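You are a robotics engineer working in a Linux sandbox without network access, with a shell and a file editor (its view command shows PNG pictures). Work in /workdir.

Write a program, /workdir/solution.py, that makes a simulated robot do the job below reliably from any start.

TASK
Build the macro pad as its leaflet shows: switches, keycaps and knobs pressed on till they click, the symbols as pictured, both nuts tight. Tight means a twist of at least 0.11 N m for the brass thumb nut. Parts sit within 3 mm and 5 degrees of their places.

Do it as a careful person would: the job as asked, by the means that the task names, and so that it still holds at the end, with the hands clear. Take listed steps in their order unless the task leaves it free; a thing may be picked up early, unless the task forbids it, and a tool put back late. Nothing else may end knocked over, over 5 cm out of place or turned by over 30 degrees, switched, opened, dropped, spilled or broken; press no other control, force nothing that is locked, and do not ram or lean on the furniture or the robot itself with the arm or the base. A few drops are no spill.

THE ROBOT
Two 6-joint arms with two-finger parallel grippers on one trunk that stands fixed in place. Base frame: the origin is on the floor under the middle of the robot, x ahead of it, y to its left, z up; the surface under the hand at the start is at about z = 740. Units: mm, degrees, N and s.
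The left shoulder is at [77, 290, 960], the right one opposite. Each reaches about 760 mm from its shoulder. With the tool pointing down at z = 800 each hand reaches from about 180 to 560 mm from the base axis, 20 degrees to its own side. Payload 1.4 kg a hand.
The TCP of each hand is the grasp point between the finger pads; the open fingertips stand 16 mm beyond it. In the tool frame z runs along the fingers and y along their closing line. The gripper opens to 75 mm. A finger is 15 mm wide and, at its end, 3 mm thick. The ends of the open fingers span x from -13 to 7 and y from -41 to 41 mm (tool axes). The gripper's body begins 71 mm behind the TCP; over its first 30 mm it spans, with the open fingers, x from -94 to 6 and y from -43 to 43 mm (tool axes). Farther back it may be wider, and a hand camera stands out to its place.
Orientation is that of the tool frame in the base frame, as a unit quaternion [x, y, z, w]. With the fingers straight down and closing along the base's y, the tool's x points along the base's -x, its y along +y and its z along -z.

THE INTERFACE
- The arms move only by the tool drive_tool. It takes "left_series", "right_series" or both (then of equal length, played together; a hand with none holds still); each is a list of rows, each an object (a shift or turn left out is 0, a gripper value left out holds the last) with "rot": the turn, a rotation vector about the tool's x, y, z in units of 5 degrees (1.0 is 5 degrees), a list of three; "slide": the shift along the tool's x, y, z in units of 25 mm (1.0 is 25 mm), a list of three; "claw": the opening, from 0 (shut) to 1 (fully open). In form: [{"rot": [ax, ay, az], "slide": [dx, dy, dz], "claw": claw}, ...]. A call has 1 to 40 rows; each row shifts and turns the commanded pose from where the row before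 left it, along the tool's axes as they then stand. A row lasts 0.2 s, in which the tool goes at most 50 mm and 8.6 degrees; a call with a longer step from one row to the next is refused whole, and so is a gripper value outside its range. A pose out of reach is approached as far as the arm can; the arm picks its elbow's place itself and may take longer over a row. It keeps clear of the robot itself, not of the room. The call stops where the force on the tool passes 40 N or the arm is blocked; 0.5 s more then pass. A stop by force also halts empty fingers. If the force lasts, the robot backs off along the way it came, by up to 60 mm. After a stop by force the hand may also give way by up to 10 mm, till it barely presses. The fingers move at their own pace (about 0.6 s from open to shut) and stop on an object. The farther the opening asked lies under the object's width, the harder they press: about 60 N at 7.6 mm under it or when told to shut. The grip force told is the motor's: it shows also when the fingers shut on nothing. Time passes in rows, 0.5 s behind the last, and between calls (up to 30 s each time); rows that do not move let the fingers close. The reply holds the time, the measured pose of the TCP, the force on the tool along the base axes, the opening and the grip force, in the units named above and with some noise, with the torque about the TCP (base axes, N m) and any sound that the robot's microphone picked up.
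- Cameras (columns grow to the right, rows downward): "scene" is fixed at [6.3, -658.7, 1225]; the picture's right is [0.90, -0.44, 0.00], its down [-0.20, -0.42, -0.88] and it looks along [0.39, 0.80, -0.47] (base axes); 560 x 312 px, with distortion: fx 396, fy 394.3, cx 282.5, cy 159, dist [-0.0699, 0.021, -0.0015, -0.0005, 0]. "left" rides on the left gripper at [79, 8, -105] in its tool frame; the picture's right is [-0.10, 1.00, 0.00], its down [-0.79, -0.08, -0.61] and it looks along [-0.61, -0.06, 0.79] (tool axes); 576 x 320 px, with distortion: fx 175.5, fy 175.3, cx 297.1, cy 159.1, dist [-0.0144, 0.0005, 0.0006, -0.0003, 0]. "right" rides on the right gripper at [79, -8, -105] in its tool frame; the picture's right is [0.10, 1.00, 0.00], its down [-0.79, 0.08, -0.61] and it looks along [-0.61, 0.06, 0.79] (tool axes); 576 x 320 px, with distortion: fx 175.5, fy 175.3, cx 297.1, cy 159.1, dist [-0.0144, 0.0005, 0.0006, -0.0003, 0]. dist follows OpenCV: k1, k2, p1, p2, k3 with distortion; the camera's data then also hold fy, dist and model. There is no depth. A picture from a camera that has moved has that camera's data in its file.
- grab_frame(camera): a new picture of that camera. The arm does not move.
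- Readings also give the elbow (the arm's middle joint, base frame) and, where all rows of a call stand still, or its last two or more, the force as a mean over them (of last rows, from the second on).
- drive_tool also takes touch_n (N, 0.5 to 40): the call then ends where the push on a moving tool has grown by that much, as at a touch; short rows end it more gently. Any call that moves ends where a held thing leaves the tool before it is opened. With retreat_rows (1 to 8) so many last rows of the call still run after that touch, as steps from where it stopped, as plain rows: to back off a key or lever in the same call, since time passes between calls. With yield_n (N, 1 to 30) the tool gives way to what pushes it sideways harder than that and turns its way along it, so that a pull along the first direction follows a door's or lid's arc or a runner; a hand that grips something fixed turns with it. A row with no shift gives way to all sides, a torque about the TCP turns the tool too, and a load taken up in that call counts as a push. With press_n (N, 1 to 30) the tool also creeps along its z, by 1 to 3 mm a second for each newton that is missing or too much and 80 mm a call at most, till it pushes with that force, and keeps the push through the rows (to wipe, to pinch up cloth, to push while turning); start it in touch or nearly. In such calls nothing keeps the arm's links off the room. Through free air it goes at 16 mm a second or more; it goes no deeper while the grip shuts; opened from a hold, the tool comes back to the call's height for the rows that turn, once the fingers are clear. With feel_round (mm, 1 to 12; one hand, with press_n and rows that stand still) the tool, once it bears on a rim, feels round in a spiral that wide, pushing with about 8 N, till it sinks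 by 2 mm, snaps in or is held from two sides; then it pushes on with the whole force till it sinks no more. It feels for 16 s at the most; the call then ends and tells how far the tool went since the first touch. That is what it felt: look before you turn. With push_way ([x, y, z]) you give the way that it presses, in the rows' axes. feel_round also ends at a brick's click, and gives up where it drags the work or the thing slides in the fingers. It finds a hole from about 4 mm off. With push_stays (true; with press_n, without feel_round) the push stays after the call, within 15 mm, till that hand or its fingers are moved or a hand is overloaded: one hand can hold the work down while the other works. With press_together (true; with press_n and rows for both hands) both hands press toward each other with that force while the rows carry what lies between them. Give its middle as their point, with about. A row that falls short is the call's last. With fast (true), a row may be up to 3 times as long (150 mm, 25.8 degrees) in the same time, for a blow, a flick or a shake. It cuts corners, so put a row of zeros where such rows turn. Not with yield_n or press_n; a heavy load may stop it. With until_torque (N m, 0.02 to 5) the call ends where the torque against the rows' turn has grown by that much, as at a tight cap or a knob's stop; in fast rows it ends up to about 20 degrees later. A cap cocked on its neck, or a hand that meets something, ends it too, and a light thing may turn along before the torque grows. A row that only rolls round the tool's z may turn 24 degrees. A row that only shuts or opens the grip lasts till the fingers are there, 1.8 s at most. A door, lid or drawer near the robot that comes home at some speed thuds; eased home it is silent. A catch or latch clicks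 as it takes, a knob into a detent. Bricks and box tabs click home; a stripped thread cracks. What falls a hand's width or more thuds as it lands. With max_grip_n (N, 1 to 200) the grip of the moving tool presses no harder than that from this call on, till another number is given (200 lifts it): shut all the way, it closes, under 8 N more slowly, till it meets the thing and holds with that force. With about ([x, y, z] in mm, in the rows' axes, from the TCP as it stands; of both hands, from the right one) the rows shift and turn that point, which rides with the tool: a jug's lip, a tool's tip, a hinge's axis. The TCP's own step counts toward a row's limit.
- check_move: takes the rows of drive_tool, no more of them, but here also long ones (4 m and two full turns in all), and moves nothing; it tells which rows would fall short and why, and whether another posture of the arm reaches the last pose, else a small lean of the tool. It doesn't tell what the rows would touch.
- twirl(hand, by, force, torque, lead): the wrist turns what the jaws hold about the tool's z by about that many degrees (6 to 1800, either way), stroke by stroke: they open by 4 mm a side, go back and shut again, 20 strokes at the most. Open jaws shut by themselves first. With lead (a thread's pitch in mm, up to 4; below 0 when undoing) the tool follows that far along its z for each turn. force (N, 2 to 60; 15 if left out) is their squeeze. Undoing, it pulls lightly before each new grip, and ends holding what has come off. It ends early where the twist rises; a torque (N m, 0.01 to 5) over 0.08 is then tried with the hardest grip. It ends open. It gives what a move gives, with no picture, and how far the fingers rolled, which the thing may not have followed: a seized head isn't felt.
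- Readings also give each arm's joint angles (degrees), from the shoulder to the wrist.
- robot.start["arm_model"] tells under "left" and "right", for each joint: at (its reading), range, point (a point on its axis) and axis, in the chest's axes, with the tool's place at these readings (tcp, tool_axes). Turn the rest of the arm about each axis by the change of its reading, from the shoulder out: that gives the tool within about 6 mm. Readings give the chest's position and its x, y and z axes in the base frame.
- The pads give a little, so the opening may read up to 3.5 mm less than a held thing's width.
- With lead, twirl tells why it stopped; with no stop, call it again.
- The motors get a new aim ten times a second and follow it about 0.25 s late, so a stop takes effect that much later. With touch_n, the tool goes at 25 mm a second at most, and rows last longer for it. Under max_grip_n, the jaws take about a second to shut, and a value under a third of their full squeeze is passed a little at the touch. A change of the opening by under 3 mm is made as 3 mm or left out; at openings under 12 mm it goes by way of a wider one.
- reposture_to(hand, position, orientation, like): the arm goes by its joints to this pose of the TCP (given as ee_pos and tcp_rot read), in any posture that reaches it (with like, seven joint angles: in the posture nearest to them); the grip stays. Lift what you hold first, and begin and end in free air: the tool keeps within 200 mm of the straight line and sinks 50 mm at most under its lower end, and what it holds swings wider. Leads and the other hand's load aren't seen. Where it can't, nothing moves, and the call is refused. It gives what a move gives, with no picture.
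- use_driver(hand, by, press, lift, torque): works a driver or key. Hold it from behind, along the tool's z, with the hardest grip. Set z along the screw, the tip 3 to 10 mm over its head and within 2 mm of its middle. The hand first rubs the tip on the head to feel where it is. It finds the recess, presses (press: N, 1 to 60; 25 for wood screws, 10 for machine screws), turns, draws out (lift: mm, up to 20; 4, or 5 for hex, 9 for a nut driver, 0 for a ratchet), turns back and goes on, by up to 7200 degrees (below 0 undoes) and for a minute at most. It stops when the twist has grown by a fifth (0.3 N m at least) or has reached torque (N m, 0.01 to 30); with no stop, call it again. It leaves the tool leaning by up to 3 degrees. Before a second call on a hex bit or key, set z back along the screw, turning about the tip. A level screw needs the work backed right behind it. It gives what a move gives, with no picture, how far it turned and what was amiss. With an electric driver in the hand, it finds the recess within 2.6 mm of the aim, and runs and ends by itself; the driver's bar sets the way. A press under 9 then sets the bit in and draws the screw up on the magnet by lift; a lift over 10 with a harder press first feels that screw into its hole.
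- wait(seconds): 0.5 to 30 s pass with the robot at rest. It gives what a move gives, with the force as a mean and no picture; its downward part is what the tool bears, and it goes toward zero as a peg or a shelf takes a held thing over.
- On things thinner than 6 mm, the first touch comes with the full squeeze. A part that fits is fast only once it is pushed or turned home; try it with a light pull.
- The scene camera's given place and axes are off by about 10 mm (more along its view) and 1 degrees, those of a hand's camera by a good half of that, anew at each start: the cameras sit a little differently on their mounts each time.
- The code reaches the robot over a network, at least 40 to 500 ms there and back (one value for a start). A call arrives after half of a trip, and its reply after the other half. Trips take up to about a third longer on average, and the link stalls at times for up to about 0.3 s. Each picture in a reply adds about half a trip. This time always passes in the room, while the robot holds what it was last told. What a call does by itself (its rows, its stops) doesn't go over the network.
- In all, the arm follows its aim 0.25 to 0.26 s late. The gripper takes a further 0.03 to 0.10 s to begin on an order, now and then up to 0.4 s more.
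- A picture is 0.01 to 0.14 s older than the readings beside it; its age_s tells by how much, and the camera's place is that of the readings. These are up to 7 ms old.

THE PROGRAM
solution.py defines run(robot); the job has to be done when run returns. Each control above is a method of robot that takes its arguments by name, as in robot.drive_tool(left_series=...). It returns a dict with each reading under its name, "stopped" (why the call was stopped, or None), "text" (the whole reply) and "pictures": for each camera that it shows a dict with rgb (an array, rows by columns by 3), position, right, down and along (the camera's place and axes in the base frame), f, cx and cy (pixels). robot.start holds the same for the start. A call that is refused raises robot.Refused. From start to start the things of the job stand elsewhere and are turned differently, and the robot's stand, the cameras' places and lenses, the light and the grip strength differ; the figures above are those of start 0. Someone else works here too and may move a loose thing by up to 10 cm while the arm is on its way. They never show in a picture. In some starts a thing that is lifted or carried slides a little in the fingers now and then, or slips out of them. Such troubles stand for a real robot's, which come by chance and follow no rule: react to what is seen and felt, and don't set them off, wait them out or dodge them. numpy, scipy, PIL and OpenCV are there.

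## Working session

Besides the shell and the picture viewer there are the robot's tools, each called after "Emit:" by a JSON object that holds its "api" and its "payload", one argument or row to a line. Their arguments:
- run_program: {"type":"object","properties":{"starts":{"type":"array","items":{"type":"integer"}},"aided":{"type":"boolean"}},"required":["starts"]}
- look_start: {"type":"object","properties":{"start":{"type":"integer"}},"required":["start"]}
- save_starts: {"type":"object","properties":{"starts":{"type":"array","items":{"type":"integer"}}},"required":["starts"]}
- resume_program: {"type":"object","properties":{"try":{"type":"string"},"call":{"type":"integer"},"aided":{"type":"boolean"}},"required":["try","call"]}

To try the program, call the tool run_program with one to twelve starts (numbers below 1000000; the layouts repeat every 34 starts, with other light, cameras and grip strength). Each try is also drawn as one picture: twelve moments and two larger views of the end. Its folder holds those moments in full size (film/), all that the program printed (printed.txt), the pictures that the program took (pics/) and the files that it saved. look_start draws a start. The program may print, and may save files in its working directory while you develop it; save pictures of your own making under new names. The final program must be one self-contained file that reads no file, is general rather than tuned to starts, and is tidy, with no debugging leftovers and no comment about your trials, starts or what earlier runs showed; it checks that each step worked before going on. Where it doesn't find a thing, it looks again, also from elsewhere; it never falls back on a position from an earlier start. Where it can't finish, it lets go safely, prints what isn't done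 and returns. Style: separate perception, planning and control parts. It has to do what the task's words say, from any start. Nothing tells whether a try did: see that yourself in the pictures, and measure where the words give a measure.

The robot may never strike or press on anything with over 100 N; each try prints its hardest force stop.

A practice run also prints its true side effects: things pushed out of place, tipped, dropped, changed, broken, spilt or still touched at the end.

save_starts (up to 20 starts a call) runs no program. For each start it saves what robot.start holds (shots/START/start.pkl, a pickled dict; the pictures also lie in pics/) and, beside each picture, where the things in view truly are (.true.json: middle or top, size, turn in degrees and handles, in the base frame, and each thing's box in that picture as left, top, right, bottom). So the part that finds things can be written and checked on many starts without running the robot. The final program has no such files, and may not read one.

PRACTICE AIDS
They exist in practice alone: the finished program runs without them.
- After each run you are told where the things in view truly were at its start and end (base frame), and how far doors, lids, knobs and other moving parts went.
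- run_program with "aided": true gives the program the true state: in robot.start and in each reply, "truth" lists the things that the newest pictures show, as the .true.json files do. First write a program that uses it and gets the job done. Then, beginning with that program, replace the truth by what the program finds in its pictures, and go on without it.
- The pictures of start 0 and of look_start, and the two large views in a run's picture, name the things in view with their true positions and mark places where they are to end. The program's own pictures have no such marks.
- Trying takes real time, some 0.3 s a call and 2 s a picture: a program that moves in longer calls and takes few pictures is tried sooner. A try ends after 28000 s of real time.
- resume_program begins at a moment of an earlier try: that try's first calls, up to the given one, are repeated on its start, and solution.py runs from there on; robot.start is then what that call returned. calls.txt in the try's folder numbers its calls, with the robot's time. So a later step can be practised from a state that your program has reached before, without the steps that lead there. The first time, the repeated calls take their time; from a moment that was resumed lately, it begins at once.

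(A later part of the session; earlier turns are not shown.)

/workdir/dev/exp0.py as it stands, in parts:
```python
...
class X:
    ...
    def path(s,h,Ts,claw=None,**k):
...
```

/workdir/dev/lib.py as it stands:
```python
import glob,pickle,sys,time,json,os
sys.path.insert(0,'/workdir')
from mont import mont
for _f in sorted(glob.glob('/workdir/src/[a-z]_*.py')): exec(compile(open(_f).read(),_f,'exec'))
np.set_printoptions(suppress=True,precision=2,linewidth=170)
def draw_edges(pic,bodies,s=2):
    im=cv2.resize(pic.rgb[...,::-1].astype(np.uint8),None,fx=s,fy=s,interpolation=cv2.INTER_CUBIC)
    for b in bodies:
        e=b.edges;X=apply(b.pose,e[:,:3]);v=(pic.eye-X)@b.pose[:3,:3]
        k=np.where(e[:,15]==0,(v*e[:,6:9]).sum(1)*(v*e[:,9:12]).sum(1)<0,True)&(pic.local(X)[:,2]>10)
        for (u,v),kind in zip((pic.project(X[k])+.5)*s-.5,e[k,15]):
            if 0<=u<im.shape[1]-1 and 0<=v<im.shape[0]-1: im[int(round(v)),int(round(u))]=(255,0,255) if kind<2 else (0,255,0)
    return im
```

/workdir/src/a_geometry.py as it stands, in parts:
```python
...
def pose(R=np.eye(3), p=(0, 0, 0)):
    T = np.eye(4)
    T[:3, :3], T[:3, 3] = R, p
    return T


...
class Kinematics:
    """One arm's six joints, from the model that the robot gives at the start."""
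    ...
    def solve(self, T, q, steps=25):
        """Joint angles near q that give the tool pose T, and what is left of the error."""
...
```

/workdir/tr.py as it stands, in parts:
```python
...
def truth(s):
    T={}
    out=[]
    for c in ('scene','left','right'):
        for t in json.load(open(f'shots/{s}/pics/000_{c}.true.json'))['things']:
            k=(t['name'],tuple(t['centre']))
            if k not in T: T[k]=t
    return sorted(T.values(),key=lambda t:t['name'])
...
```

View /workdir/start0/pics/000_scene.png

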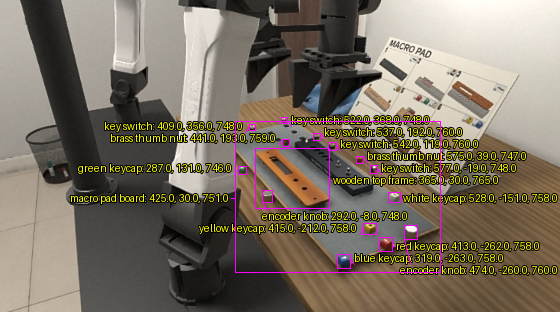

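View /workdir/start0/pics/000_left.png

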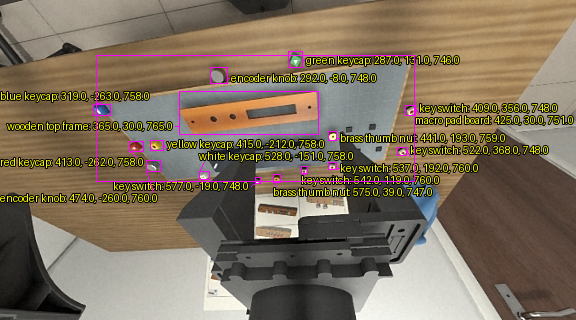

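```bash
cd /workdir && cat mont.py up.py tr.py dev/t2.py dev/t3.py && python3 tr.py 0 4 && ls runs/006_start0/pics | head -100 | tr '\n' ' '
```

```text
import sys,cv2,numpy as np
def mont(files,dst,cols=2,s=1.5,rot=False,box=None):
    ims=[]
    for f in files:
        im=cv2.imread(f) if isinstance(f,str) else f
        if box: im=im[box[1]:box[3],box[0]:box[2]]
        if rot: im=im[::-1,::-1]
        im=cv2.resize(im,None,fx=s,fy=s,interpolation=cv2.INTER_CUBIC)
        if isinstance(f,str): cv2.putText(im,f.split('/')[-1][:-4],(3,14),0,0.5,(255,0,255),1)
        ims.append(im)
    h=max(i.shape[0] for i in ims);w=max(i.shape[1] for i in ims)
    ims=[np.pad(i,((0,h-i.shape[0]),(0,w-i.shape[1]),(0,0))) for i in ims]
    while len(ims)%cols: ims.append(ims[0]*0)
    cv2.imwrite(dst,np.vstack([np.hstack(ims[i:i+cols]) for i in range(0,len(ims),cols)]))
if __name__=='__main__':
    a=sys.argv
    mont(a[4:],'v/a.png',int(a[1]),float(a[2]),a[3]=='r')
import sys,cv2
def up(src,dst,s=3,box=None):
    im=cv2.imread(src)
    if box: im=im[box[1]:box[3],box[0]:box[2]]
    cv2.imwrite(dst,cv2.resize(im,None,fx=s,fy=s,interpolation=cv2.INTER_CUBIC))
if __name__=='__main__':
    a=sys.argv
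    up(a[1],a[2],float(a[3]) if len(a)>3 else 3,[int(x) for x in a[4:8]] if len(a)>4 else None)
import json,sys,glob
def truth(s):
    T={}
    out=[]
    for c in ('scene','left','right'):
        for t in json.load(open(f'shots/{s}/pics/000_{c}.true.json'))['things']:
            k=(t['name'],tuple(t['centre']))
            if k not in T: T[k]=t
    return sorted(T.values(),key=lambda t:t['name'])
if __name__=='__main__':
    for s in sys.argv[1:]:
        print('--',s)
        print('; '.join(f"{t['name'].replace('keycap','K').replace('key switch','SW').replace('brass thumb ','').replace('encoder ','').replace('macro pad ','').replace('wooden top ','')} {[int(x) for x in t['centre']]} y{int(t['yaw'])}"+(f" T{t['tilt']}" if t['tilt'] else '') for t in truth(s)))
from lib import *
from scipy.optimize import least_squares
def tool(r,h): return pose(Rotation.from_quat(r[h+'_tcp_rot']).as_matrix(),r[h+'_ee_pos'])
def grav(k,q):
    T,a,P=k.chain(q)
    # rough link masses
    ms=[(1.2,(P[1]+P[2])/2,2),(1.0,(P[2]+P[3])/2,3),(0.45,(P[3]+P[4])/2,4),(.4,P[5],5),(.7,apply(T,(-40,0,-90)),6)]
    g=np.zeros(6)
    for m,c,n in ms:
        for j in range(n): g[j]+=a[j]@np.cross(c-P[j],[0,0,-9.81e-3*m])
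    return g
for run in sys.argv[1:]:
  st,out=pickle.load(open(run+'.pkl','rb'))
  for h in HANDS:
    k=Kinematics(st,h);M=inverse(tool(st,h))@Picture(st['pictures'][h]).reported
    D=[o for o in out[:-3] if o['h']==h and o['share']>.65]
    for o in D:
        q=np.radians(o['r'][h+'_joint angles'])[k.JOINTS];o['q']=k.solve(o['rep']@inverse(M),q)[0];o['g']=grav(k,o['q'])
        o['qc']=k.solve(o['cmd'][h],q)[0] if o['cmd'] else o['q']
        o['Wt']=np.linalg.inv(np.linalg.cholesky(o['cov']+spread(.3,.05)))
    def res(x,raw=False):
        R=[]
        for o in D:
            dq=np.radians(x[6:12]+x[12:18]*o['g']+x[18:24]*np.tanh(o['g']/.02)+x[24:30]*np.clip(np.degrees(o['qc']-o['q'])/.6,-1,1))
            d=difference(k.forward(o['q']+dq)@M@nudged(np.eye(4),x[:6]*[1,1,1,.01745,.01745,.01745]),o['true'])
            R.append(d if raw else o['Wt']@d)
        return np.array(R) if raw else np.r_[np.ravel(R),x[:3]/4,x[3:6]/.5,x[6:12]/3,x[12:30]/2]
    s=least_squares(res,np.zeros(30),loss='soft_l1');x=s.x;R=res(x,True)
    print(run,h,len(D),'mount',x[:6],'\n off',x[6:12],'\n sag',x[12:18],'\n lash',x[18:24],'\n lead',x[24:],'\n rms',R[:,:3].std(0),np.degrees(R[:,3:]).std(0), 'g',np.mean([o['g'] for o in D],0))
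    if h=='right' and run.endswith('0'):
        for o,d in list(zip(D,R))[18:70:2]:
            T,J=k.jacobian(o['q']);e=np.degrees(k.solve(o['true']@inverse(M@nudged(np.eye(4),x[:6]*[1,1,1,.01745,.01745,.01745])),o['q'])[0]-o['q'])
            print(np.degrees(o['q']).round(1),e,o['g'][3:],np.degrees(o['qc']-o['q']))
exec(open('t2.py').read().split('for run in')[0])
for run in sys.argv[1:]:
  st,out=pickle.load(open(run+'.pkl','rb'))
  for h in HANDS:
    k=Kinematics(st,h);M=inverse(tool(st,h))@Picture(st['pictures'][h]).reported
    D=[o for o in out[:-3] if o['h']==h and o['share']>.65]
    for o in D:
        q=np.radians(o['r'][h+'_joint angles'])[k.JOINTS];o['q']=k.solve(o['rep']@inverse(M),q)[0];o['g']=grav(k,o['q'])
        o['qc']=k.solve(o['cmd'][h],q)[0] if o['cmd'] else o['q']
        o['Wt']=np.linalg.inv(np.linalg.cholesky(o['cov']+spread(.3,.05)))
        o['T'],o['J']=k.jacobian(o['q'])
    def res(x,raw=False):
        R=[]
        for o in D:
            dq=np.radians(x[6:12]+x[12:18]*o['g']+x[18:24]*np.tanh(o['g']/.02)*[0,0,0,1,1,0]+x[24:30]*np.clip(np.degrees(o['qc']-o['q'])/.4,-1,1)+x[30:36]*(o['q']-[.4,.7,1.4,1,1.57,0]))
            d=difference(k.forward(o['q']+dq)@nudged(np.eye(4),x[:6]*[1,1,1,.01745,.01745,.01745])@M,o['true'])
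            R.append(d if raw else o['Wt']@d)
        return np.array(R) if raw else np.r_[np.ravel(R),x[:3]/10,x[3:6]/5,x[6:12]/2,x[12:36]/1]
    s=least_squares(res,np.zeros(36),loss='soft_l1');x=s.x;R=res(x,True)
    print(run,h,len(D),'mount',x[:6],'\n off',x[6:12],'\n sag',x[12:18],'\n lash',x[18:24],'\n lead',x[24:30],'\n gain',x[30:],'\n rms',R[:,:3].std(0),np.degrees(R[:,3:]).std(0))
    if h=='right' and run.endswith('0'):
        y=x.copy();y[18:30]=0;R=res(y,True)
        for i,(o,d) in list(enumerate(zip(D,R)))[:45]:
            if i and np.abs(o['q']-D[i-1]['q']).max()<.05: continue
            print(np.degrees(o['q']).round(0),d[:3].round(1),np.degrees(d[3:]),np.degrees(o['qc']-o['q']).round(1),np.degrees(o['q']-D[i-1]['q']).round())
-- 0
blue K [319, -263, 758] y172; nut [575, 39, 747] y72; nut [441, 193, 759] y86; knob [292, -8, 748] y4; knob [474, -260, 760] y-106; green K [287, 131, 746] y-126; SW [409, 356, 748] y29; SW [577, -19, 748] y-131 T79; SW [542, 119, 760] y-9; SW [537, 192, 760] y-103; SW [522, 368, 748] y133; board [425, 30, 751] y-90; red K [413, -262, 758] y-76; white K [528, -151, 758] y97; frame [365, 30, 765] y-90; yellow K [415, -212, 758] y95
-- 4
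blue K [682, -280, 746] y172; nut [343, 6, 747] y-116; nut [443, 194, 759] y77; knob [367, -228, 760] y178; knob [565, -358, 748] y-62; green K [458, -219, 758] y-111; SW [332, 190, 748] y-179; SW [587, -96, 760] y103; SW [315, 237, 748] y-43; SW [533, 158, 760] y-12; SW [386, 298, 748] y-44; board [475, -20, 751] y-90; red K [401, -273, 758] y6; white K [331, -144, 746] y-58; frame [415, -20, 765] y-90; yellow K [398, -311, 758] y-40
000_left.json 000_left.png 000_right.json 000_right.png 000_scene.json 000_scene.png 003_right.json 003_right.png 007_right.json 007_right.png 011_right.json 011_right.png 016_right.json 016_right.png 021_right.json 021_right.png 025_right.json 025_right.png 030_right.json 030_right.png 035_right.json 035_right.png 039_right.json 039_right.png 044_right.json 044_right.png 049_right.json 049_right.png 053_right.json 053_right.png 058_right.json 058_right.png 064_left.json 064_left.png 069_left.json 069_left.png 074_left.json 074_left.png 078_left.json 078_left.png 083_left.json 083_left.png 087_left.json 087_left.png 092_left.json 092_left.png 097_left.json 097_left.png 101_left.json 101_left.png 105_left.json 105_left.png 107_left.json 107_left.png 109_left.json 109_left.png 112_left.json 112_left.png 114_left.json 114_left.png 
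```

```bash
cd /workdir && python3 mont.py 2 1.4 n runs/006_start0/pics/{101,105,107,109,112,114}_left.png
```

```text
(no output)
```

View /workdir/v/a.png

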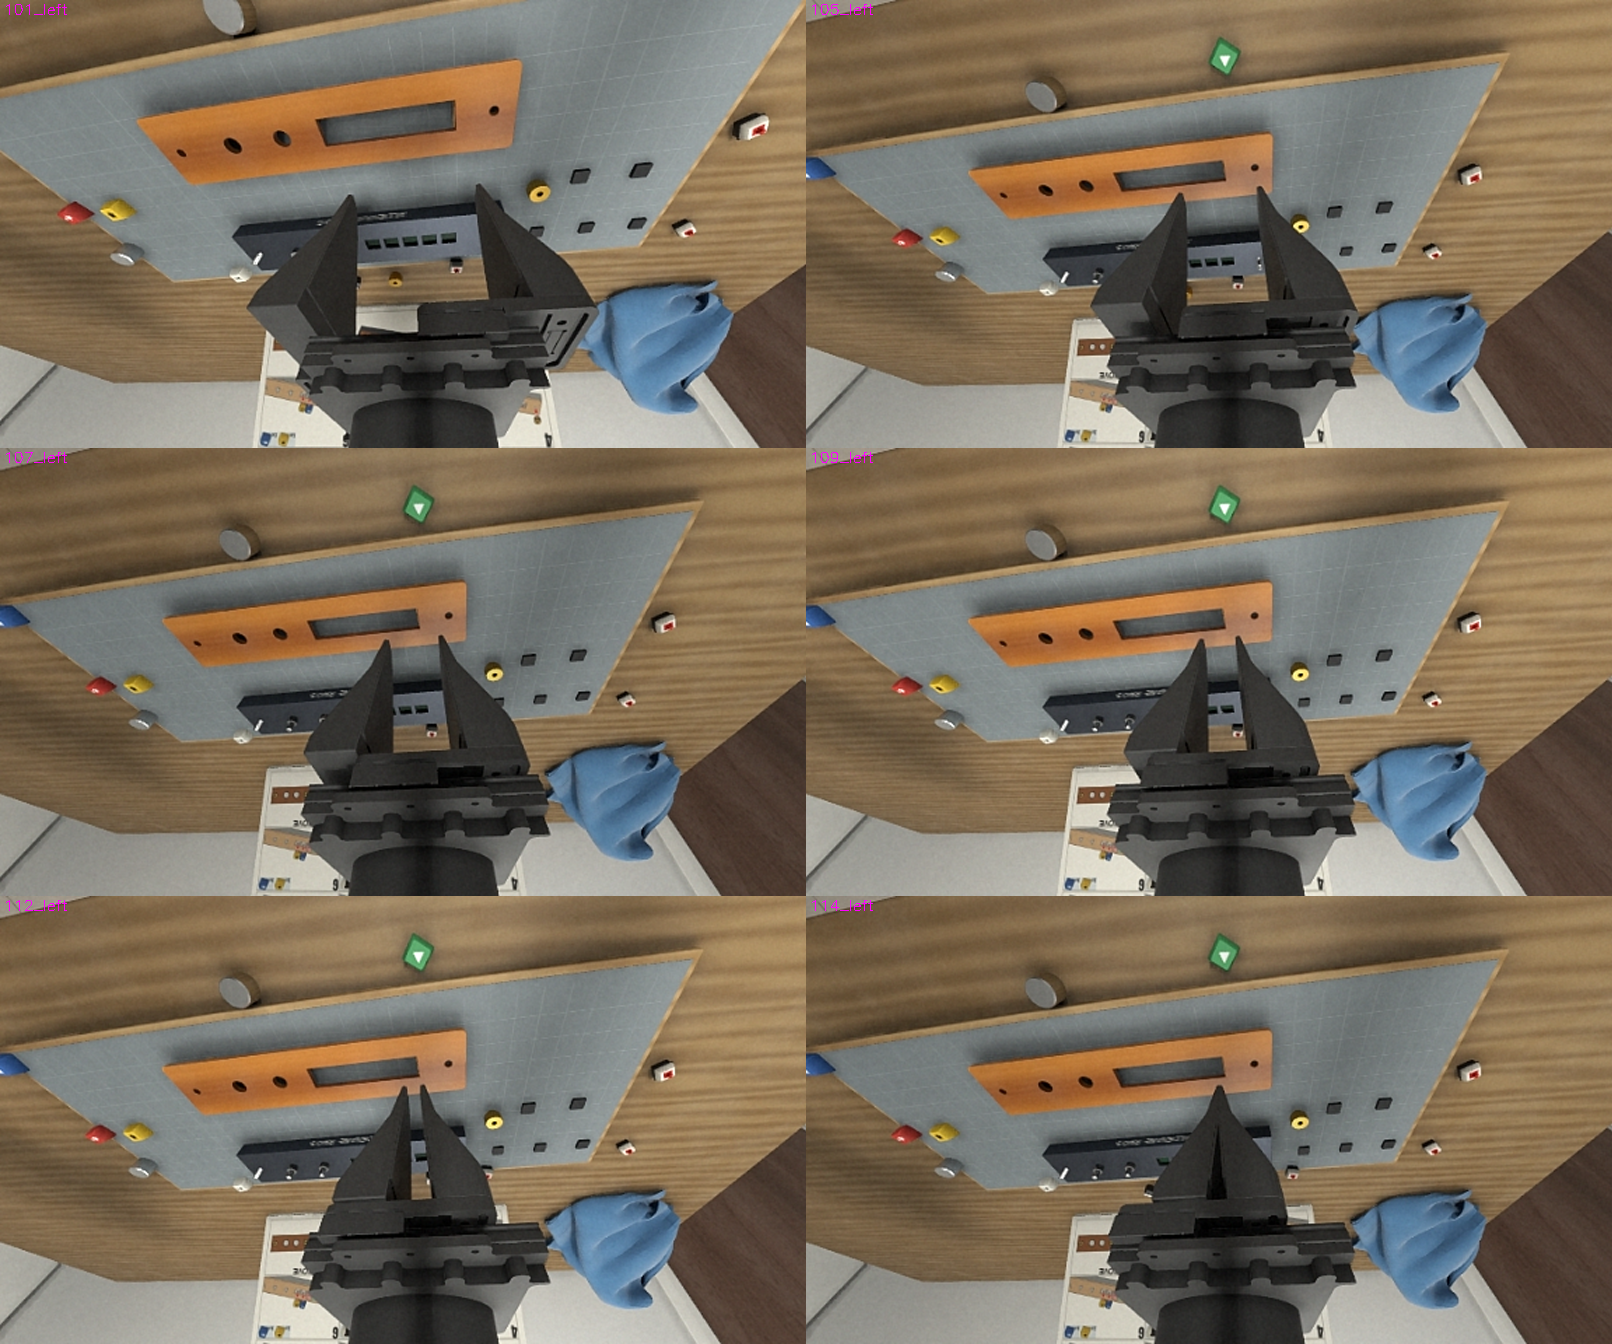

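```bash
cd /workdir && cat > dev/r1.py <<'EOF'
from lib import *
sys.path.insert(0,'/workdir');os.chdir('/workdir')
from tr import truth
def ok(k,T):
    p=T[:3,3]-240*T[:3,2]-k.points[0]
    best=None
    az=np.arctan2(p[1],p[0])
    q0=k.zero.copy()
    for s in (1,):
        q=np.radians([0,50,70,60,90,0.]);q[0]=SG*az+OFF
        for r in (0,1.4,-1.4):
            q[5]=r;q1,e=k.solve(T,q)
            if e<.1 and q1[2]>np.radians(35) and (np.minimum(q1-k.low,k.high-q1)>np.radians(4)).all(): return q1
    return None
st=pickle.load(open('shots/0/start.pkl','rb'))
K={h:Kinematics(st,h) for h in HANDS}
for h in HANDS: print(h,np.degrees(K[h].zero),np.degrees(K[h].low),np.degrees(K[h].high),'\n',K[h].points,'\n',K[h].axes)
for s in range(34):
    T=truth(s);b=[t for t in T if 'frame' in t['name']][0]['centre'];b=np.array(b)+[60,0,0]
    st=pickle.load(open(f'shots/{s}/start.pkl','rb'))
    print(s,b,st['chest position'],[t['size'] for t in T if 'board' in t['name']],'dist',[int(min(np.hypot(b[0]+55-60,b[1]+y-sy) for sy in (300,-300))) for y in (118,82,44,6,-35,-75,-118)])
EOF
cd dev && python3 r1.py
```

```text
left [30.04 13.88 90.55 76.45 90.47 29.82] [-148.  -88.    2.  -88.    2. -118.] [173. 118. 175.  88. 178. 118.] 
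 [[  60.   300.1  919.1]
 [  77.3  290.1  960. ]
 [ 132.1  258.4 1216.3]
 [ 350.5  132.1 1213.3]
 [ 383.7  112.9 1138.7]
 [ 349.2  133.2 1104.1]] 
 [[ 0.    0.   -1.  ]
 [ 0.5   0.87  0.  ]
 [ 0.5   0.87  0.  ]
 [ 0.5   0.87  0.  ]
 [ 0.87 -0.5  -0.02]
 [ 0.01 -0.01  1.  ]]
right [28.81 11.96 84.53 82.63 89.57 28.66] [-148.  -88.    2.  -88.    2. -118.] [173. 118. 175.  88. 178. 118.] 
 [[  60.  -299.9  919.1]
 [  77.5 -290.2  960. ]
 [ 125.5 -263.9 1218.3]
 [ 344.7 -143.3 1250.2]
 [ 380.3 -123.7 1176.8]
 [ 346.  -142.2 1140.9]] 
 [[ 0.    0.    1.  ]
 [-0.48  0.88  0.  ]
 [-0.48  0.88  0.  ]
 [-0.48  0.88  0.  ]
 [-0.88 -0.48 -0.02]
 [ 0.01  0.01 -1.  ]]
0 [425.  30. 765.] [0.0, 0.1, 960.0] [[600.0, 240.0, 22.0]] dist [446, 460, 476, 496, 513, 491, 470]
1 [425. -70. 765.] [-0.0, 0.0, 960.0] [[600.0, 240.0, 22.0]] dist [489, 509, 501, 481, 463, 447, 434]
2 [ 425. -120.  765.] [0.1, 0.0, 959.9] [[600.0, 240.0, 22.0]] dist [514, 495, 476, 459, 444, 432, 424]
3 [475.  30. 765.] [0.1, -0.2, 960.1] [[600.0, 240.0, 22.0]] dist [493, 506, 521, 539, 554, 534, 515]
4 [475. -20. 765.] [0.1, 0.1, 959.9] [[600.0, 240.0, 22.0]] dist [511, 526, 545, 550, 530, 512, 497]
5 [375.  80. 765.] [-0.0, -0.1, 959.9] [[600.0, 240.0, 22.0]] dist [383, 394, 409, 427, 449, 473, 453]
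6 [375. -20. 765.] [-0.1, -0.1, 960.0] [[600.0, 240.0, 22.0]] dist [421, 439, 461, 467, 443, 422, 403]
7 [425. -20. 765.] [0.1, 0.2, 960.2] [[600.0, 240.0, 22.0]] dist [466, 482, 502, 508, 486, 467, 450]
8 [425. -70. 765.] [-0.0, 0.1, 959.8] [[600.0, 240.0, 22.0]] dist [489, 509, 501, 481, 463, 447, 434]
9 [425. -20. 765.] [-0.0, -0.1, 960.1] [[600.0, 240.0, 22.0]] dist [466, 482, 502, 508, 486, 467, 450]
10 [475.  30. 765.] [-0.1, 0.1, 960.0] [[600.0, 240.0, 22.0]] dist [493, 506, 521, 539, 554, 534, 515]
11 [375.  30. 765.] [-0.0, -0.1, 959.8] [[600.0, 240.0, 22.0]] dist [400, 415, 433, 454, 473, 449, 426]
12 [375.  30. 765.] [0.0, 0.0, 960.0] [[600.0, 240.0, 22.0]] dist [400, 415, 433, 454, 473, 449, 426]
13 [425.  30. 765.] [0.1, 0.0, 959.9] [[600.0, 240.0, 22.0]] dist [446, 460, 476, 496, 513, 491, 470]
14 [425. -70. 765.] [-0.2, -0.1, 960.0] [[600.0, 240.0, 22.0]] dist [489, 509, 501, 481, 463, 447, 434]
15 [375.  80. 765.] [0.2, 0.0, 960.1] [[600.0, 240.0, 22.0]] dist [383, 394, 409, 427, 449, 473, 453]
16 [425. -70. 765.] [0.0, 0.1, 959.9] [[600.0, 240.0, 22.0]] dist [489, 509, 501, 481, 463, 447, 434]
17 [375. -20. 765.] [0.2, -0.0, 959.9] [[600.0, 240.0, 22.0]] dist [421, 439, 461, 467, 443, 422, 403]
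18 [525. -20. 765.] [-0.1, 0.1, 960.2] [] dist [557, 571, 588, 593, 574, 558, 544]
19 [475. -70. 765.] [0.0, 0.1, 960.2] [[600.0, 240.0, 22.0]] dist [533, 551, 544, 525, 508, 494, 483]
20 [375.  30. 765.] [0.0, -0.1, 960.0] [[600.0, 240.0, 22.0]] dist [400, 415, 433, 454, 473, 449, 426]
21 [475.  80. 765.] [0.1, -0.1, 960.0] [[600.0, 240.0, 22.0]] dist [480, 489, 501, 516, 534, 554, 538]
22 [425.  30. 765.] [0.0, 0.0, 959.9] [[600.0, 240.0, 22.0]] dist [446, 460, 476, 496, 513, 491, 470]
23 [425.  30. 765.] [-0.1, 0.1, 960.1] [[600.0, 240.0, 22.0]] dist [446, 460, 476, 496, 513, 491, 470]
24 [475. -70. 765.] [-0.0, 0.1, 960.0] [[600.0, 240.0, 22.0]] dist [533, 551, 544, 525, 508, 494, 483]
25 [475.  30. 765.] [0.1, 0.2, 960.1] [[600.0, 240.0, 22.0]] dist [493, 506, 521, 539, 554, 534, 515]
26 [425. -70. 765.] [-0.0, 0.1, 959.7] [[600.0, 240.0, 22.0]] dist [489, 509, 501, 481, 463, 447, 434]
27 [475.  80. 765.] [0.0, 0.1, 960.0] [[600.0, 240.0, 22.0]] dist [480, 489, 501, 516, 534, 554, 538]
28 [475. 130. 765.] [0.1, 0.1, 959.8] [[600.0, 240.0, 22.0]] dist [472, 478, 486, 497, 512, 530, 551]
29 [375. -20. 765.] [-0.1, 0.0, 960.0] [] dist [421, 439, 461, 467, 443, 422, 403]
30 [375. -20. 765.] [-0.1, -0.0, 960.0] [[600.0, 240.0, 22.0]] dist [421, 439, 461, 467, 443, 422, 403]
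31 [375.  30. 765.] [0.0, -0.1, 960.1] [[600.0, 240.0, 22.0]] dist [400, 415, 433, 454, 473, 449, 426]
32 [375. -20. 765.] [-0.1, 0.1, 960.1] [[600.0, 240.0, 22.0]] dist [421, 439, 461, 467, 443, 422, 403]
33 [425. -20. 765.] [-0.0, 0.0, 959.8] [[600.0, 240.0, 22.0]] dist [466, 482, 502, 508, 486, 467, 450]
```

```bash
cd /workdir && cat solution.py && cat > dev/s1.py <<'EOF'
from lib import *
def tool(r,h): return pose(Rotation.from_quat(r[h+'_tcp_rot']).as_matrix(),r[h+'_ee_pos'])
L=pickle.load(open(f'/workdir/runs/{sys.argv[1]}/log.pkl','rb'));st=L[0][2]
K={h:Kinematics(st,h) for h in HANDS}
print(len(L));print(L[-5][2]['text'][:1200])
out=[]
for i,(n,k,r) in enumerate(L):
    if n=='drive_tool':
        h='left' if 'left_series' in k else 'right'
        q=np.radians(r[h+'_joint angles'])[K[h].JOINTS]
        q1=K[h].solve(tool(r,h),q)[0];qc=K[h].solve(k['cmd'][h],q)[0]
        out.append((i,h,len(k[h+'_series']),r['clock'],np.degrees(q1),np.degrees(qc),r[h+'_contact_force']))
pickle.dump(out,open(sys.argv[1]+'_q.pkl','wb'))
for o in out[-110:]: print(o[0],o[1][0],o[2],o[3],o[4],o[5]-o[4],o[6])
EOF
cd dev && python3 s1.py 007_start0
```

```text
import sys; sys.path.insert(0,'/workdir/dev')
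from exp0 import *
def run(robot):
    x=X(robot)
    tr={t['name']:t for t in robot.start['truth']}
    bx,by,_=np.array(tr['wooden top frame']['centre'])+[60,0,0]
    rng=np.random.default_rng(int(bx+by))
    x.go('left',[280,380,950],ori()); x.go('right',[280,-380,950],ori())
    for h,sg in (('right',-1),('left',1)):
        n=0
        for i in range(200):
            p=np.array([bx+rng.uniform(-80,110),by+sg*rng.uniform(-40,230),rng.uniform(835,880)])
            R=ori(-sg*rng.uniform(-70,100),rng.uniform(-15,25))
            q=joints(x.r,h);ok=True
            for U in line(x.cmd[h],T_(R,p)):
                q,e=x.kin[h].ik(U,q)
                ok&=e<.5 and q[2]>np.radians(38) and (q>x.kin[h].lim[:,0]+.05).all() and (q<x.kin[h].lim[:,1]-.05).all()
            if not ok: continue
            x.go(h,p,R); x.pic(h); n+=1
            if n%6==0:
                # single-joint staircase
                j=(n//6-1)%6
                q,_=x.kin[h].ik(x.cmd[h],joints(x.r,h))
                for d in [.5]*6+[-.5]*10:
                    q[j]+=np.radians(d); x.path(h,[x.kin[h].fk(q)]*2)
                    if j>=3 : x.pic(h)
            if n>=36: break
        x.go(h,[280,sg*380,950],ori())
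    x.go('left',[330,40,900],ori())
    for p,yaw,t in [([330,-70,960],90,50),([400,-50,930],80,45),([440,0,950],50,40)]:
        x.go('right',[330,-200,950],ori(60,30))
        x.go('right',p,ori(yaw,t)); x.pic('right')
    x.save()
447
clock: 443.3
left_ee_pos: [326.8, 39.7, 901.4]
left_tcp_rot: [0.002, 1.0, -0.008, -0.003]
left_contact_force: [-2.8, 3.0, -0.9]
left_wrist_torque: [-0.07, 0.03, -0.03]
left_opening: 75.0
left_grip_force: 0.0
left_joint angles: [39.6, 31.0, 0.0, 83.1, 65.6, 89.1, 39.5]
left_elbow: [180.1, 200.9, 1186.0]
right_ee_pos: [399.2, -56.4, 929.8]
right_tcp_rot: [-0.589, 0.711, 0.243, 0.296]
right_contact_force: [-5.9, -3.5, -2.1]
right_wrist_torque: [-0.02, -0.02, -0.09]
right_opening: 75.0
right_grip_force: 0.1
right_joint angles: [26.1, 13.2, 0.0, 108.0, 27.7, 55.6, -43.2]
right_elbow: [132.1, -265.0, 1217.1]
right joints allow a turn about the tool's z of: [20.0, 0.0]
chest position: [0.0, 0.1, 960.0]
chest axes: [[1.0, 0.0, 0.0], [0.0, 1.0, 0.0], [0.0, 0.0, 1.0]]
262 l 2 273.5 [ 47.36  41.49  76.85  58.39  86.7  -37.84] [ 0.28  0.94 -0.44 -0.16 -0.18 -0.25] [-3.6, 3.1, 0.0]
263 l 2 274.5 [ 47.38  41.94  76.78  58.48  86.78 -37.84] [ 0.27  0.99 -0.37 -0.25 -0.26 -0.25] [-2.5, 2.1, -0.5]
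264 l 2 275.4 [ 47.36  42.7   76.79  58.51  86.71 -37.87] [ 0.28  0.73 -0.38 -0.28 -0.19 -0.22] [-2.0, 1.9, -0.3]
265 l 2 276.4 [ 47.34  43.18  76.74  58.54  86.79 -37.91] [ 0.3   0.75 -0.33 -0.31 -0.27 -0.18] [-2.6, 2.5, 0.3]
266 l 2 277.4 [ 47.36  43.16  76.69  58.62  86.79 -37.89] [ 0.29  0.28 -0.28 -0.39 -0.27 -0.2 ] [-1.4, 2.3, 0.0]
267 l 2 278.4 [ 47.4   43.16  76.67  58.64  86.79 -38.01] [ 0.25 -0.22 -0.26 -0.41 -0.27 -0.08] [-0.2, 1.3, -0.2]
268 l 2 279.4 [ 47.38  43.09  76.68  58.69  86.79 -38.03] [ 0.26 -0.66 -0.27 -0.46 -0.27 -0.06] [1.2, -0.4, -0.8]
269 l 2 280.3 [ 47.38  42.73  76.68  58.59  86.71 -38.1 ] [ 0.27 -0.8  -0.28 -0.36 -0.19  0.01] [1.7, -1.1, -0.8]
270 l 2 281.3 [ 47.34  42.26  76.6   58.68  86.63 -38.2 ] [ 0.31 -0.83 -0.19 -0.45 -0.11  0.12] [1.8, -1.5, -0.5]
271 l 2 282.3 [ 47.3   42.01  76.37  58.92  86.54 -38.15] [ 0.34 -1.08  0.04 -0.69 -0.01  0.07] [1.1, -1.6, -1.2]
272 l 2 283.2 [ 47.25  41.46  76.47  58.8   86.57 -38.19] [ 0.4  -1.03 -0.06 -0.57 -0.05  0.1 ] [0.9, -1.7, -1.2]
273 l 2 284.2 [ 47.32  41.    76.46  58.8   86.5  -38.26] [ 0.32 -1.07 -0.05 -0.57  0.03  0.17] [1.1, -0.5, -2.1]
274 l 2 285.2 [ 47.29  40.46  76.5   58.73  86.54 -38.28] [ 0.36 -1.03 -0.09 -0.5  -0.02  0.19] [2.2, -1.2, -0.2]
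275 l 2 286.2 [ 47.28  39.94  76.42  58.76  86.47 -38.26] [ 0.36 -1.   -0.01 -0.53  0.05  0.17] [2.3, -1.1, -1.0]
276 l 23 291.4 [ 35.52  44.    73.66  64.57 108.18  97.17] [-0.13  0.68 -0.82  0.32  0.29  0.39] [-4.9, 4.1, 0.3]
278 l 8 293.7 [ 34.91  32.06  92.31  41.48 106.67  45.69] [-0.39 -1.06  0.54 -0.71 -0.55 -0.38] [1.1, -1.7, -1.0]
280 l 10 296.4 [ 18.08  24.19 104.61  54.35  78.28  77.75] [-0.13 -1.08  0.77 -0.26 -0.76  0.42] [3.5, -0.9, -0.7]
282 l 24 302.0 [ 36.62  31.54  96.26  47.16  78.85 -62.1 ] [ 0.27 -0.75 -0.   -0.06 -0.13 -0.26] [6.2, -3.6, -0.6]
284 l 22 307.1 [10.93 59.68 47.74 81.2  79.51 50.66] [-0.16  0.93 -0.98  0.17 -0.51  0.48] [-10.1, 1.4, -0.8]
286 l 5 308.9 [ 6.24 55.65 56.79 67.52 91.87 66.5 ] [-0.18 -1.31  0.84 -0.54  0.6   0.55] [5.6, -0.7, -0.3]
288 l 2 310.0 [ 6.26 55.41 57.54 67.33 91.92 66.53] [-0.2  -1.08  0.59 -0.35  0.55  0.53] [3.8, -1.3, -0.8]
289 l 2 310.9 [ 6.31 55.03 58.98 66.66 92.06 66.59] [-0.25 -0.7  -0.35  0.32  0.41  0.47] [4.4, -0.7, -0.7]
290 l 2 311.9 [ 6.26 54.82 59.91 66.44 91.98 66.6 ] [-0.2  -0.48 -0.78  0.54  0.5   0.46] [5.1, -0.7, -0.3]
291 l 2 312.9 [ 6.24 54.85 60.04 66.45 92.   66.59] [-0.18 -0.51 -0.41  0.53  0.48  0.47] [5.4, -0.8, -0.2]
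292 l 2 313.9 [ 6.22 54.98 60.   66.75 92.14 66.58] [-0.16 -0.64  0.13  0.23  0.33  0.48] [4.6, -0.8, 0.4]
293 l 2 314.9 [ 6.17 54.8  60.81 66.69 92.14 66.63] [-0.1  -0.46 -0.18  0.29  0.33  0.43] [0.1, 0.6, 0.4]
294 l 2 315.8 [ 6.21 54.83 60.73 66.64 92.21 66.67] [-0.15 -0.49 -0.6   0.34  0.26  0.39] [2.8, -0.3, 0.4]
295 l 2 316.8 [ 6.07 54.75 60.49 66.74 92.1  66.68] [-0.   -0.41 -0.86  0.24  0.38  0.38] [2.2, -1.3, -1.5]
296 l 2 317.8 [ 6.08 54.78 60.36 66.82 92.26 66.7 ] [-0.02 -0.44 -1.23  0.16  0.22  0.36] [-0.1, -0.4, -1.3]
297 l 2 318.9 [ 6.18 54.99 59.34 66.97 92.32 66.88] [-0.11 -0.65 -0.71  0.01  0.16  0.18] [-5.1, 0.7, -0.6]
298 l 2 319.9 [ 6.1  54.87 58.66 66.87 92.27 66.78] [-0.03 -0.53 -0.53  0.11  0.21  0.28] [4.3, -0.7, 0.3]
299 l 2 320.9 [ 6.1  54.94 58.56 66.9  92.27 66.78] [-0.03 -0.6  -0.93  0.08  0.21  0.28] [0.0, -0.3, -0.9]
300 l 2 321.9 [ 6.23 54.91 58.57 66.48 92.45 66.91] [-0.17 -0.57 -1.44  0.5   0.03  0.15] [-3.6, 0.7, -0.9]
301 l 2 322.8 [ 6.07 55.04 57.56 66.96 92.31 66.73] [-0.   -0.7  -0.93  0.02  0.17  0.33] [0.1, 0.2, -1.9]
302 l 2 323.8 [ 6.13 55.06 57.46 66.96 92.37 67.05] [-0.07 -0.72 -1.33  0.02  0.1   0.01] [-0.6, 0.5, -1.5]
303 l 2 324.8 [ 6.1  54.96 56.83 66.87 92.42 67.  ] [-0.04 -0.62 -1.2   0.11  0.06  0.06] [-0.5, 0.3, -1.1]
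304 l 8 327.0 [ 32.48  37.33  83.62  59.21 104.3   89.04] [-0.14 -0.79  0.5  -0.08  0.71  0.18] [4.2, -1.5, -0.3]
306 l 4 328.6 [31.6  43.02 77.8  59.55 89.8  91.35] [-0.44  1.06 -1.43 -0.01 -0.37 -0.15] [-4.3, 2.8, 0.5]
308 l 16 332.7 [ 16.44  20.82 111.53  38.96  86.72 -21.74] [-0.4  -0.74  0.22 -0.12 -0.59 -0.59] [0.1, -0.4, 0.1]
310 l 6 334.6 [39.39 47.41 69.14 76.47 91.34 -7.91] [-0.04  0.96 -1.17  0.59  0.49  0.26] [-3.8, 3.7, -0.5]
312 l 10 337.3 [ 5.91 52.51 63.75 77.01 86.56 15.34] [-0.19  0.94 -1.23  0.44 -0.4   0.34] [-9.3, 1.0, -0.3]
314 l 10 340.1 [ 30.52  37.69  87.77  50.01  87.74 -17.49] [ 0.28 -1.01  0.12 -0.09  0.49 -0.21] [3.8, -1.3, -0.7]
316 l 2 341.1 [ 30.61  37.57  87.91  50.01  87.86 -17.5 ] [ 0.18 -0.89 -0.02  0.42  0.37 -0.19] [4.6, -1.2, -0.6]
318 l 2 342.2 [ 30.68  37.61  87.81  50.53  87.92 -17.56] [ 0.12 -0.93  0.08  0.39  0.31 -0.14] [3.9, -1.2, -1.1]
320 l 2 343.3 [ 30.7   37.56  87.83  51.26  87.95 -17.7 ] [ 0.1  -0.88  0.06  0.17  0.28  0.  ] [2.2, -1.2, -1.1]
322 l 2 344.4 [ 30.54  37.52  87.9   51.59  88.03 -17.6 ] [ 0.25 -0.84 -0.01  0.34  0.21 -0.09] [0.0, -0.2, -1.2]
324 l 2 345.5 [ 30.59  37.27  88.2   51.63  87.9  -17.55] [ 0.2  -0.59 -0.32  0.79  0.33 -0.14] [3.1, -1.3, -0.4]
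326 l 2 346.6 [ 30.53  37.52  87.9   52.74  88.01 -17.74] [ 0.26 -0.84 -0.02  0.19  0.22  0.05] [5.4, -4.3, -1.5]
328 l 2 347.7 [ 30.6   37.35  88.13  52.44  87.92 -17.77] [ 0.19 -0.67 -0.24 -0.02  0.31  0.07] [2.9, -0.1, -0.1]
330 l 2 348.8 [ 30.64  37.45  87.91  51.99  87.99 -17.72] [ 0.15 -0.77 -0.02 -0.07  0.24  0.02] [3.6, -1.3, -0.8]
332 l 2 349.9 [ 30.69  37.41  87.98  51.84  88.01 -17.67] [ 0.1  -0.73 -0.09 -0.42  0.23 -0.02] [2.2, -1.1, 0.1]
334 l 2 351.0 [ 30.71  37.36  88.14  51.15  87.95 -17.79] [ 0.08 -0.68 -0.25 -0.23  0.28  0.09] [2.2, -0.9, -1.1]
336 l 2 352.1 [ 30.7   37.28  88.15  50.75  87.89 -17.79] [ 0.09 -0.6  -0.26 -0.33  0.34  0.09] [2.4, -1.8, -0.4]
338 l 2 353.2 [ 30.63  37.3   88.11  50.21  87.95 -17.75] [ 0.17 -0.62 -0.22 -0.28  0.28  0.05] [1.7, 0.2, -0.6]
340 l 2 354.3 [ 30.7   37.16  88.37  49.38  87.92 -17.66] [ 0.09 -0.48 -0.48  0.04  0.31 -0.03] [5.2, -2.6, -0.3]
342 l 2 355.4 [ 30.74  37.33  88.14  48.98  87.98 -17.62] [ 0.05 -0.65 -0.26 -0.06  0.25 -0.08] [2.4, -1.0, -0.3]
344 l 2 356.5 [ 30.66  37.28  88.19  48.41  87.92 -17.73] [ 0.13 -0.6  -0.31  0.02  0.32  0.03] [1.9, -2.2, 0.3]
346 l 2 357.6 [ 30.68  37.32  88.13  48.43  87.92 -17.71] [ 0.11 -0.64 -0.24 -0.51  0.31  0.01] [0.0, -0.5, -1.5]
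348 l 14 361.3 [35.35 38.73 79.77 59.05 97.25 74.32] [ 0.18  0.69 -1.09  0.74  0.38  0.18] [-5.6, 3.9, 0.3]
350 l 3 362.6 [35.06 39.88 81.19 57.08 97.34 81.45] [-0.26  1.01 -0.33  0.1   0.21  0.38] [0.0, -0.9, 1.0]
352 l 12 366.0 [ 14.42  15.19 115.71  26.5   86.51  -8.43] [-0.07 -0.81  0.19 -0.18 -0.29 -0.21] [3.4, -0.7, 0.2]
354 l 10 368.7 [ 11.85  34.26  83.42  50.8  102.42  47.61] [-0.1   0.62 -0.84  0.34  0.62  0.59] [-4.7, 0.7, -0.6]
356 l 10 371.4 [20.86 58.37 53.45 81.32 88.51  7.97] [ 0.28  1.16 -1.51  0.7  -0.31 -0.54] [-4.4, 1.4, 0.7]
358 l 6 373.3 [ 21.21  24.16 106.26  39.62  95.56  29.03] [ 0.34 -0.98  0.36  0.09  0.48  0.6 ] [2.6, -0.8, 0.9]
360 l 2 374.4 [ 21.28  24.11 106.52  39.57  96.16  29.29] [ 0.27 -0.93  0.1   0.14  0.38  0.34] [4.3, -1.0, -0.8]
362 l 2 375.5 [ 21.33  23.97 106.65  39.53  96.59  29.42] [ 0.22 -0.78 -0.04  0.18  0.45  0.21] [3.4, -0.9, 0.0]
364 l 2 376.6 [ 21.39  24.06 106.58  39.55  97.21  29.42] [ 0.16 -0.88  0.04  0.17  0.33  0.21] [3.0, -0.6, 0.7]
366 l 2 377.7 [ 21.36  24.   106.66  39.46  97.62  29.37] [ 0.19 -0.81 -0.04  0.25  0.42  0.27] [2.9, -0.3, -1.0]
368 l 2 378.8 [ 21.47  23.95 106.67  39.49  98.15  29.43] [ 0.08 -0.77 -0.06  0.22  0.39  0.2 ] [3.4, -1.7, -0.1]
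370 l 2 379.9 [ 21.55  23.77 106.9   39.45  98.67  29.46] [ 0.   -0.58 -0.29  0.27  0.37  0.18] [4.2, -0.7, -1.1]
372 l 2 381.0 [ 21.58  23.85 106.81  39.57  98.62  29.5 ] [-0.03 -0.66 -0.19  0.14 -0.08  0.13] [-0.8, 0.4, -1.0]
374 l 2 382.1 [ 21.42  23.84 106.79  39.59  98.35  29.48] [ 0.13 -0.65 -0.18  0.13 -0.31  0.16] [2.8, -0.4, -0.9]
376 l 2 383.2 [ 21.34  23.7  106.94  39.42  98.03  29.41] [ 0.21 -0.52 -0.32  0.3  -0.49  0.22] [2.9, -1.4, -1.8]
378 l 2 384.3 [ 21.41  23.69 106.94  39.45  97.52  29.42] [ 0.14 -0.5  -0.32  0.26 -0.48  0.21] [3.6, 0.0, -1.2]
380 l 2 385.4 [ 21.33  23.75 106.84  39.56  96.85  29.5 ] [ 0.22 -0.57 -0.23  0.15 -0.31  0.13] [1.4, -1.2, -0.6]
382 l 2 386.4 [ 21.39  23.86 106.69  39.72  96.29  29.51] [ 0.16 -0.67 -0.07 -0.01 -0.25  0.13] [0.4, -0.1, -1.0]
384 l 2 387.5 [ 21.4   23.72 106.88  39.53  95.73  29.56] [ 0.15 -0.54 -0.26  0.18 -0.19  0.07] [1.8, 0.0, -0.2]
386 l 2 388.6 [ 21.51  23.79 106.74  39.76  95.8   29.67] [ 0.04 -0.61 -0.12 -0.04 -0.76 -0.03] [0.6, 0.6, -1.3]
388 l 2 389.7 [ 21.43  23.74 106.84  39.62  95.06  29.53] [ 0.12 -0.55 -0.23  0.09 -0.52  0.11] [1.5, -0.4, -0.8]
390 l 2 390.8 [ 21.35  23.76 106.78  39.77  94.49  29.61] [ 0.2  -0.57 -0.17 -0.06 -0.45  0.02] [0.9, -0.2, -1.4]
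392 l 15 394.5 [ 20.93  35.11  88.25  55.17  87.72 -62.46] [-0.22  0.63 -0.98  0.54 -0.19 -0.08] [-7.6, 1.6, -0.9]
394 l 16 398.5 [ 3.63 34.61 85.93 61.04 89.24 24.49] [-0.35 -0.98 -0.03  0.47  0.27  0.24] [4.2, 0.0, 0.0]
396 l 11 401.4 [ 31.8   35.37  87.59  46.3   87.35 -14.32] [ 0.28  0.63 -0.84 -0.22 -0.34 -0.47] [-3.2, 2.9, 0.1]
398 l 11 404.3 [ 25.81  16.56 110.19  40.54 101.68  42.42] [-0.04 -0.76  0.08  0.51  0.64  0.58] [2.2, -0.7, 0.2]
400 l 9 407.0 [15.33 57.97 42.31 77.95 97.06 84.33] [-0.17  1.56 -0.89  0.52 -0.45  0.73] [-4.9, 0.4, 1.4]
402 l 15 410.8 [ 16.08  40.16  79.37  53.41  88.85 -10.49] [ 0.29 -0.42 -0.6   0.22 -0.37 -0.37] [5.3, -0.9, -0.4]
404 l 2 411.8 [ 16.15  40.21  79.23  53.73  88.84 -10.43] [ 0.22 -0.47 -0.46 -0.1  -0.36  0.07] [3.9, -1.3, -1.2]
406 l 2 412.9 [ 16.07  40.27  79.13  53.74  88.49 -10.49] [ 0.3  -0.53 -0.36 -0.11 -0.01  0.62] [4.5, -1.1, -0.4]
408 l 2 414.1 [16.18 40.24 79.24 53.66 88.65 -9.81] [ 0.2  -0.5  -0.47 -0.03 -0.17  0.44] [0.1, 0.3, -1.3]
410 l 2 415.1 [16.15 40.26 79.22 53.42 88.6  -9.1 ] [ 0.22 -0.51 -0.45  0.2  -0.12  0.23] [3.1, 0.3, -0.7]
412 l 2 416.2 [16.21 40.25 79.22 53.44 88.73 -8.83] [ 0.16 -0.51 -0.45  0.19 -0.25  0.46] [2.6, -0.7, -0.2]
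414 l 2 417.3 [16.19 40.21 79.26 53.42 88.66 -8.15] [ 0.19 -0.47 -0.49  0.21 -0.18  0.28] [2.8, 0.0, -0.2]
416 l 2 418.4 [16.17 40.22 79.24 53.43 88.64 -8.38] [ 0.2  -0.47 -0.47  0.19 -0.16  0.02] [1.3, -1.2, 0.2]
418 l 2 419.5 [16.17 40.21 79.23 53.45 88.64 -8.38] [ 0.2  -0.47 -0.46  0.17 -0.16 -0.48] [1.8, -0.7, 0.2]
420 l 2 420.6 [16.18 40.21 79.23 53.46 88.61 -8.85] [ 0.19 -0.47 -0.46  0.17 -0.13 -0.52] [1.3, -0.5, -0.7]
422 l 2 421.7 [16.21 40.26 79.22 53.43 88.57 -9.51] [ 0.16 -0.52 -0.45  0.2  -0.09 -0.35] [2.1, -0.7, -0.9]
424 l 2 422.8 [16.25 40.28 79.16 53.48 88.67 -9.84] [ 0.12 -0.54 -0.39  0.15 -0.19 -0.52] [-0.2, 0.2, -0.9]
426 l 2 423.9 [ 16.12  40.16  79.3   53.34  88.51 -10.55] [ 0.26 -0.42 -0.53  0.29 -0.03 -0.31] [1.4, -0.7, -0.5]
428 l 2 425.0 [ 16.18  40.18  79.29  53.36  88.6  -10.97] [ 0.19 -0.43 -0.52  0.27 -0.12 -0.4 ] [2.2, -0.1, 0.3]
430 l 2 426.1 [ 16.22  40.14  79.32  53.37  88.69 -11.4 ] [ 0.15 -0.4  -0.55  0.26 -0.21 -0.46] [4.2, -0.9, 0.5]
432 l 2 427.2 [ 16.19  40.19  79.29  53.35  88.55 -11.78] [ 0.18 -0.44 -0.52  0.28 -0.07 -0.58] [1.3, -0.6, 0.3]
434 l 2 428.3 [ 16.12  40.13  79.36  53.35  88.61 -12.56] [ 0.25 -0.39 -0.59  0.28 -0.13 -0.31] [-1.0, -0.4, -0.4]
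436 l 11 431.2 [-16.59   2.09 109.81  68.13  89.89 -16.47] [-0.26 -0.83  0.35  0.45  0.11 -0.37] [2.7, 0.7, 1.1]
437 l 13 434.4 [39.55 30.89 83.21 65.58 89.07 39.44] [ 0.09  0.96 -1.26  0.62  0.93  0.2 ] [-4.8, 4.2, -0.6]
438 r 11 437.2 [ 12.8   -9.56 121.92  45.84  68.53 -42.09] [ 1.01  0.35 -0.77  0.43  0.32  0.02] [2.7, 0.1, 1.0]
439 r 7 439.2 [ 25.04  -0.75 118.37  35.3   46.61 -52.67] [ 0.79  0.83 -1.44  0.24 -0.2  -0.34] [-1.9, -2.0, -0.6]
441 r 7 441.3 [ 13.46  -9.58 121.98  45.13  67.71 -42.8 ] [ 0.35  0.37 -0.82  1.14  1.14  0.73] [2.3, 1.2, -0.2]
442 r 7 443.3 [ 26.16  13.21 107.93  27.69  55.66 -43.26] [ 0.71  1.06 -1.43  0.58 -0.1  -0.05] [-5.9, -3.5, -2.1]
444 r 7 445.4 [ 13.66  -9.05 121.83  44.86  68.08 -42.64] [ 0.15 -0.16 -0.67  1.41  0.77  0.57] [1.8, 0.5, 0.3]
445 r 9 447.2 [ 29.92   7.89 107.65  30.14  76.21 -19.42] [  6.29  13.73 -15.84  -2.76   4.98   8.77] [-2.8, -2.1, -0.2]
```

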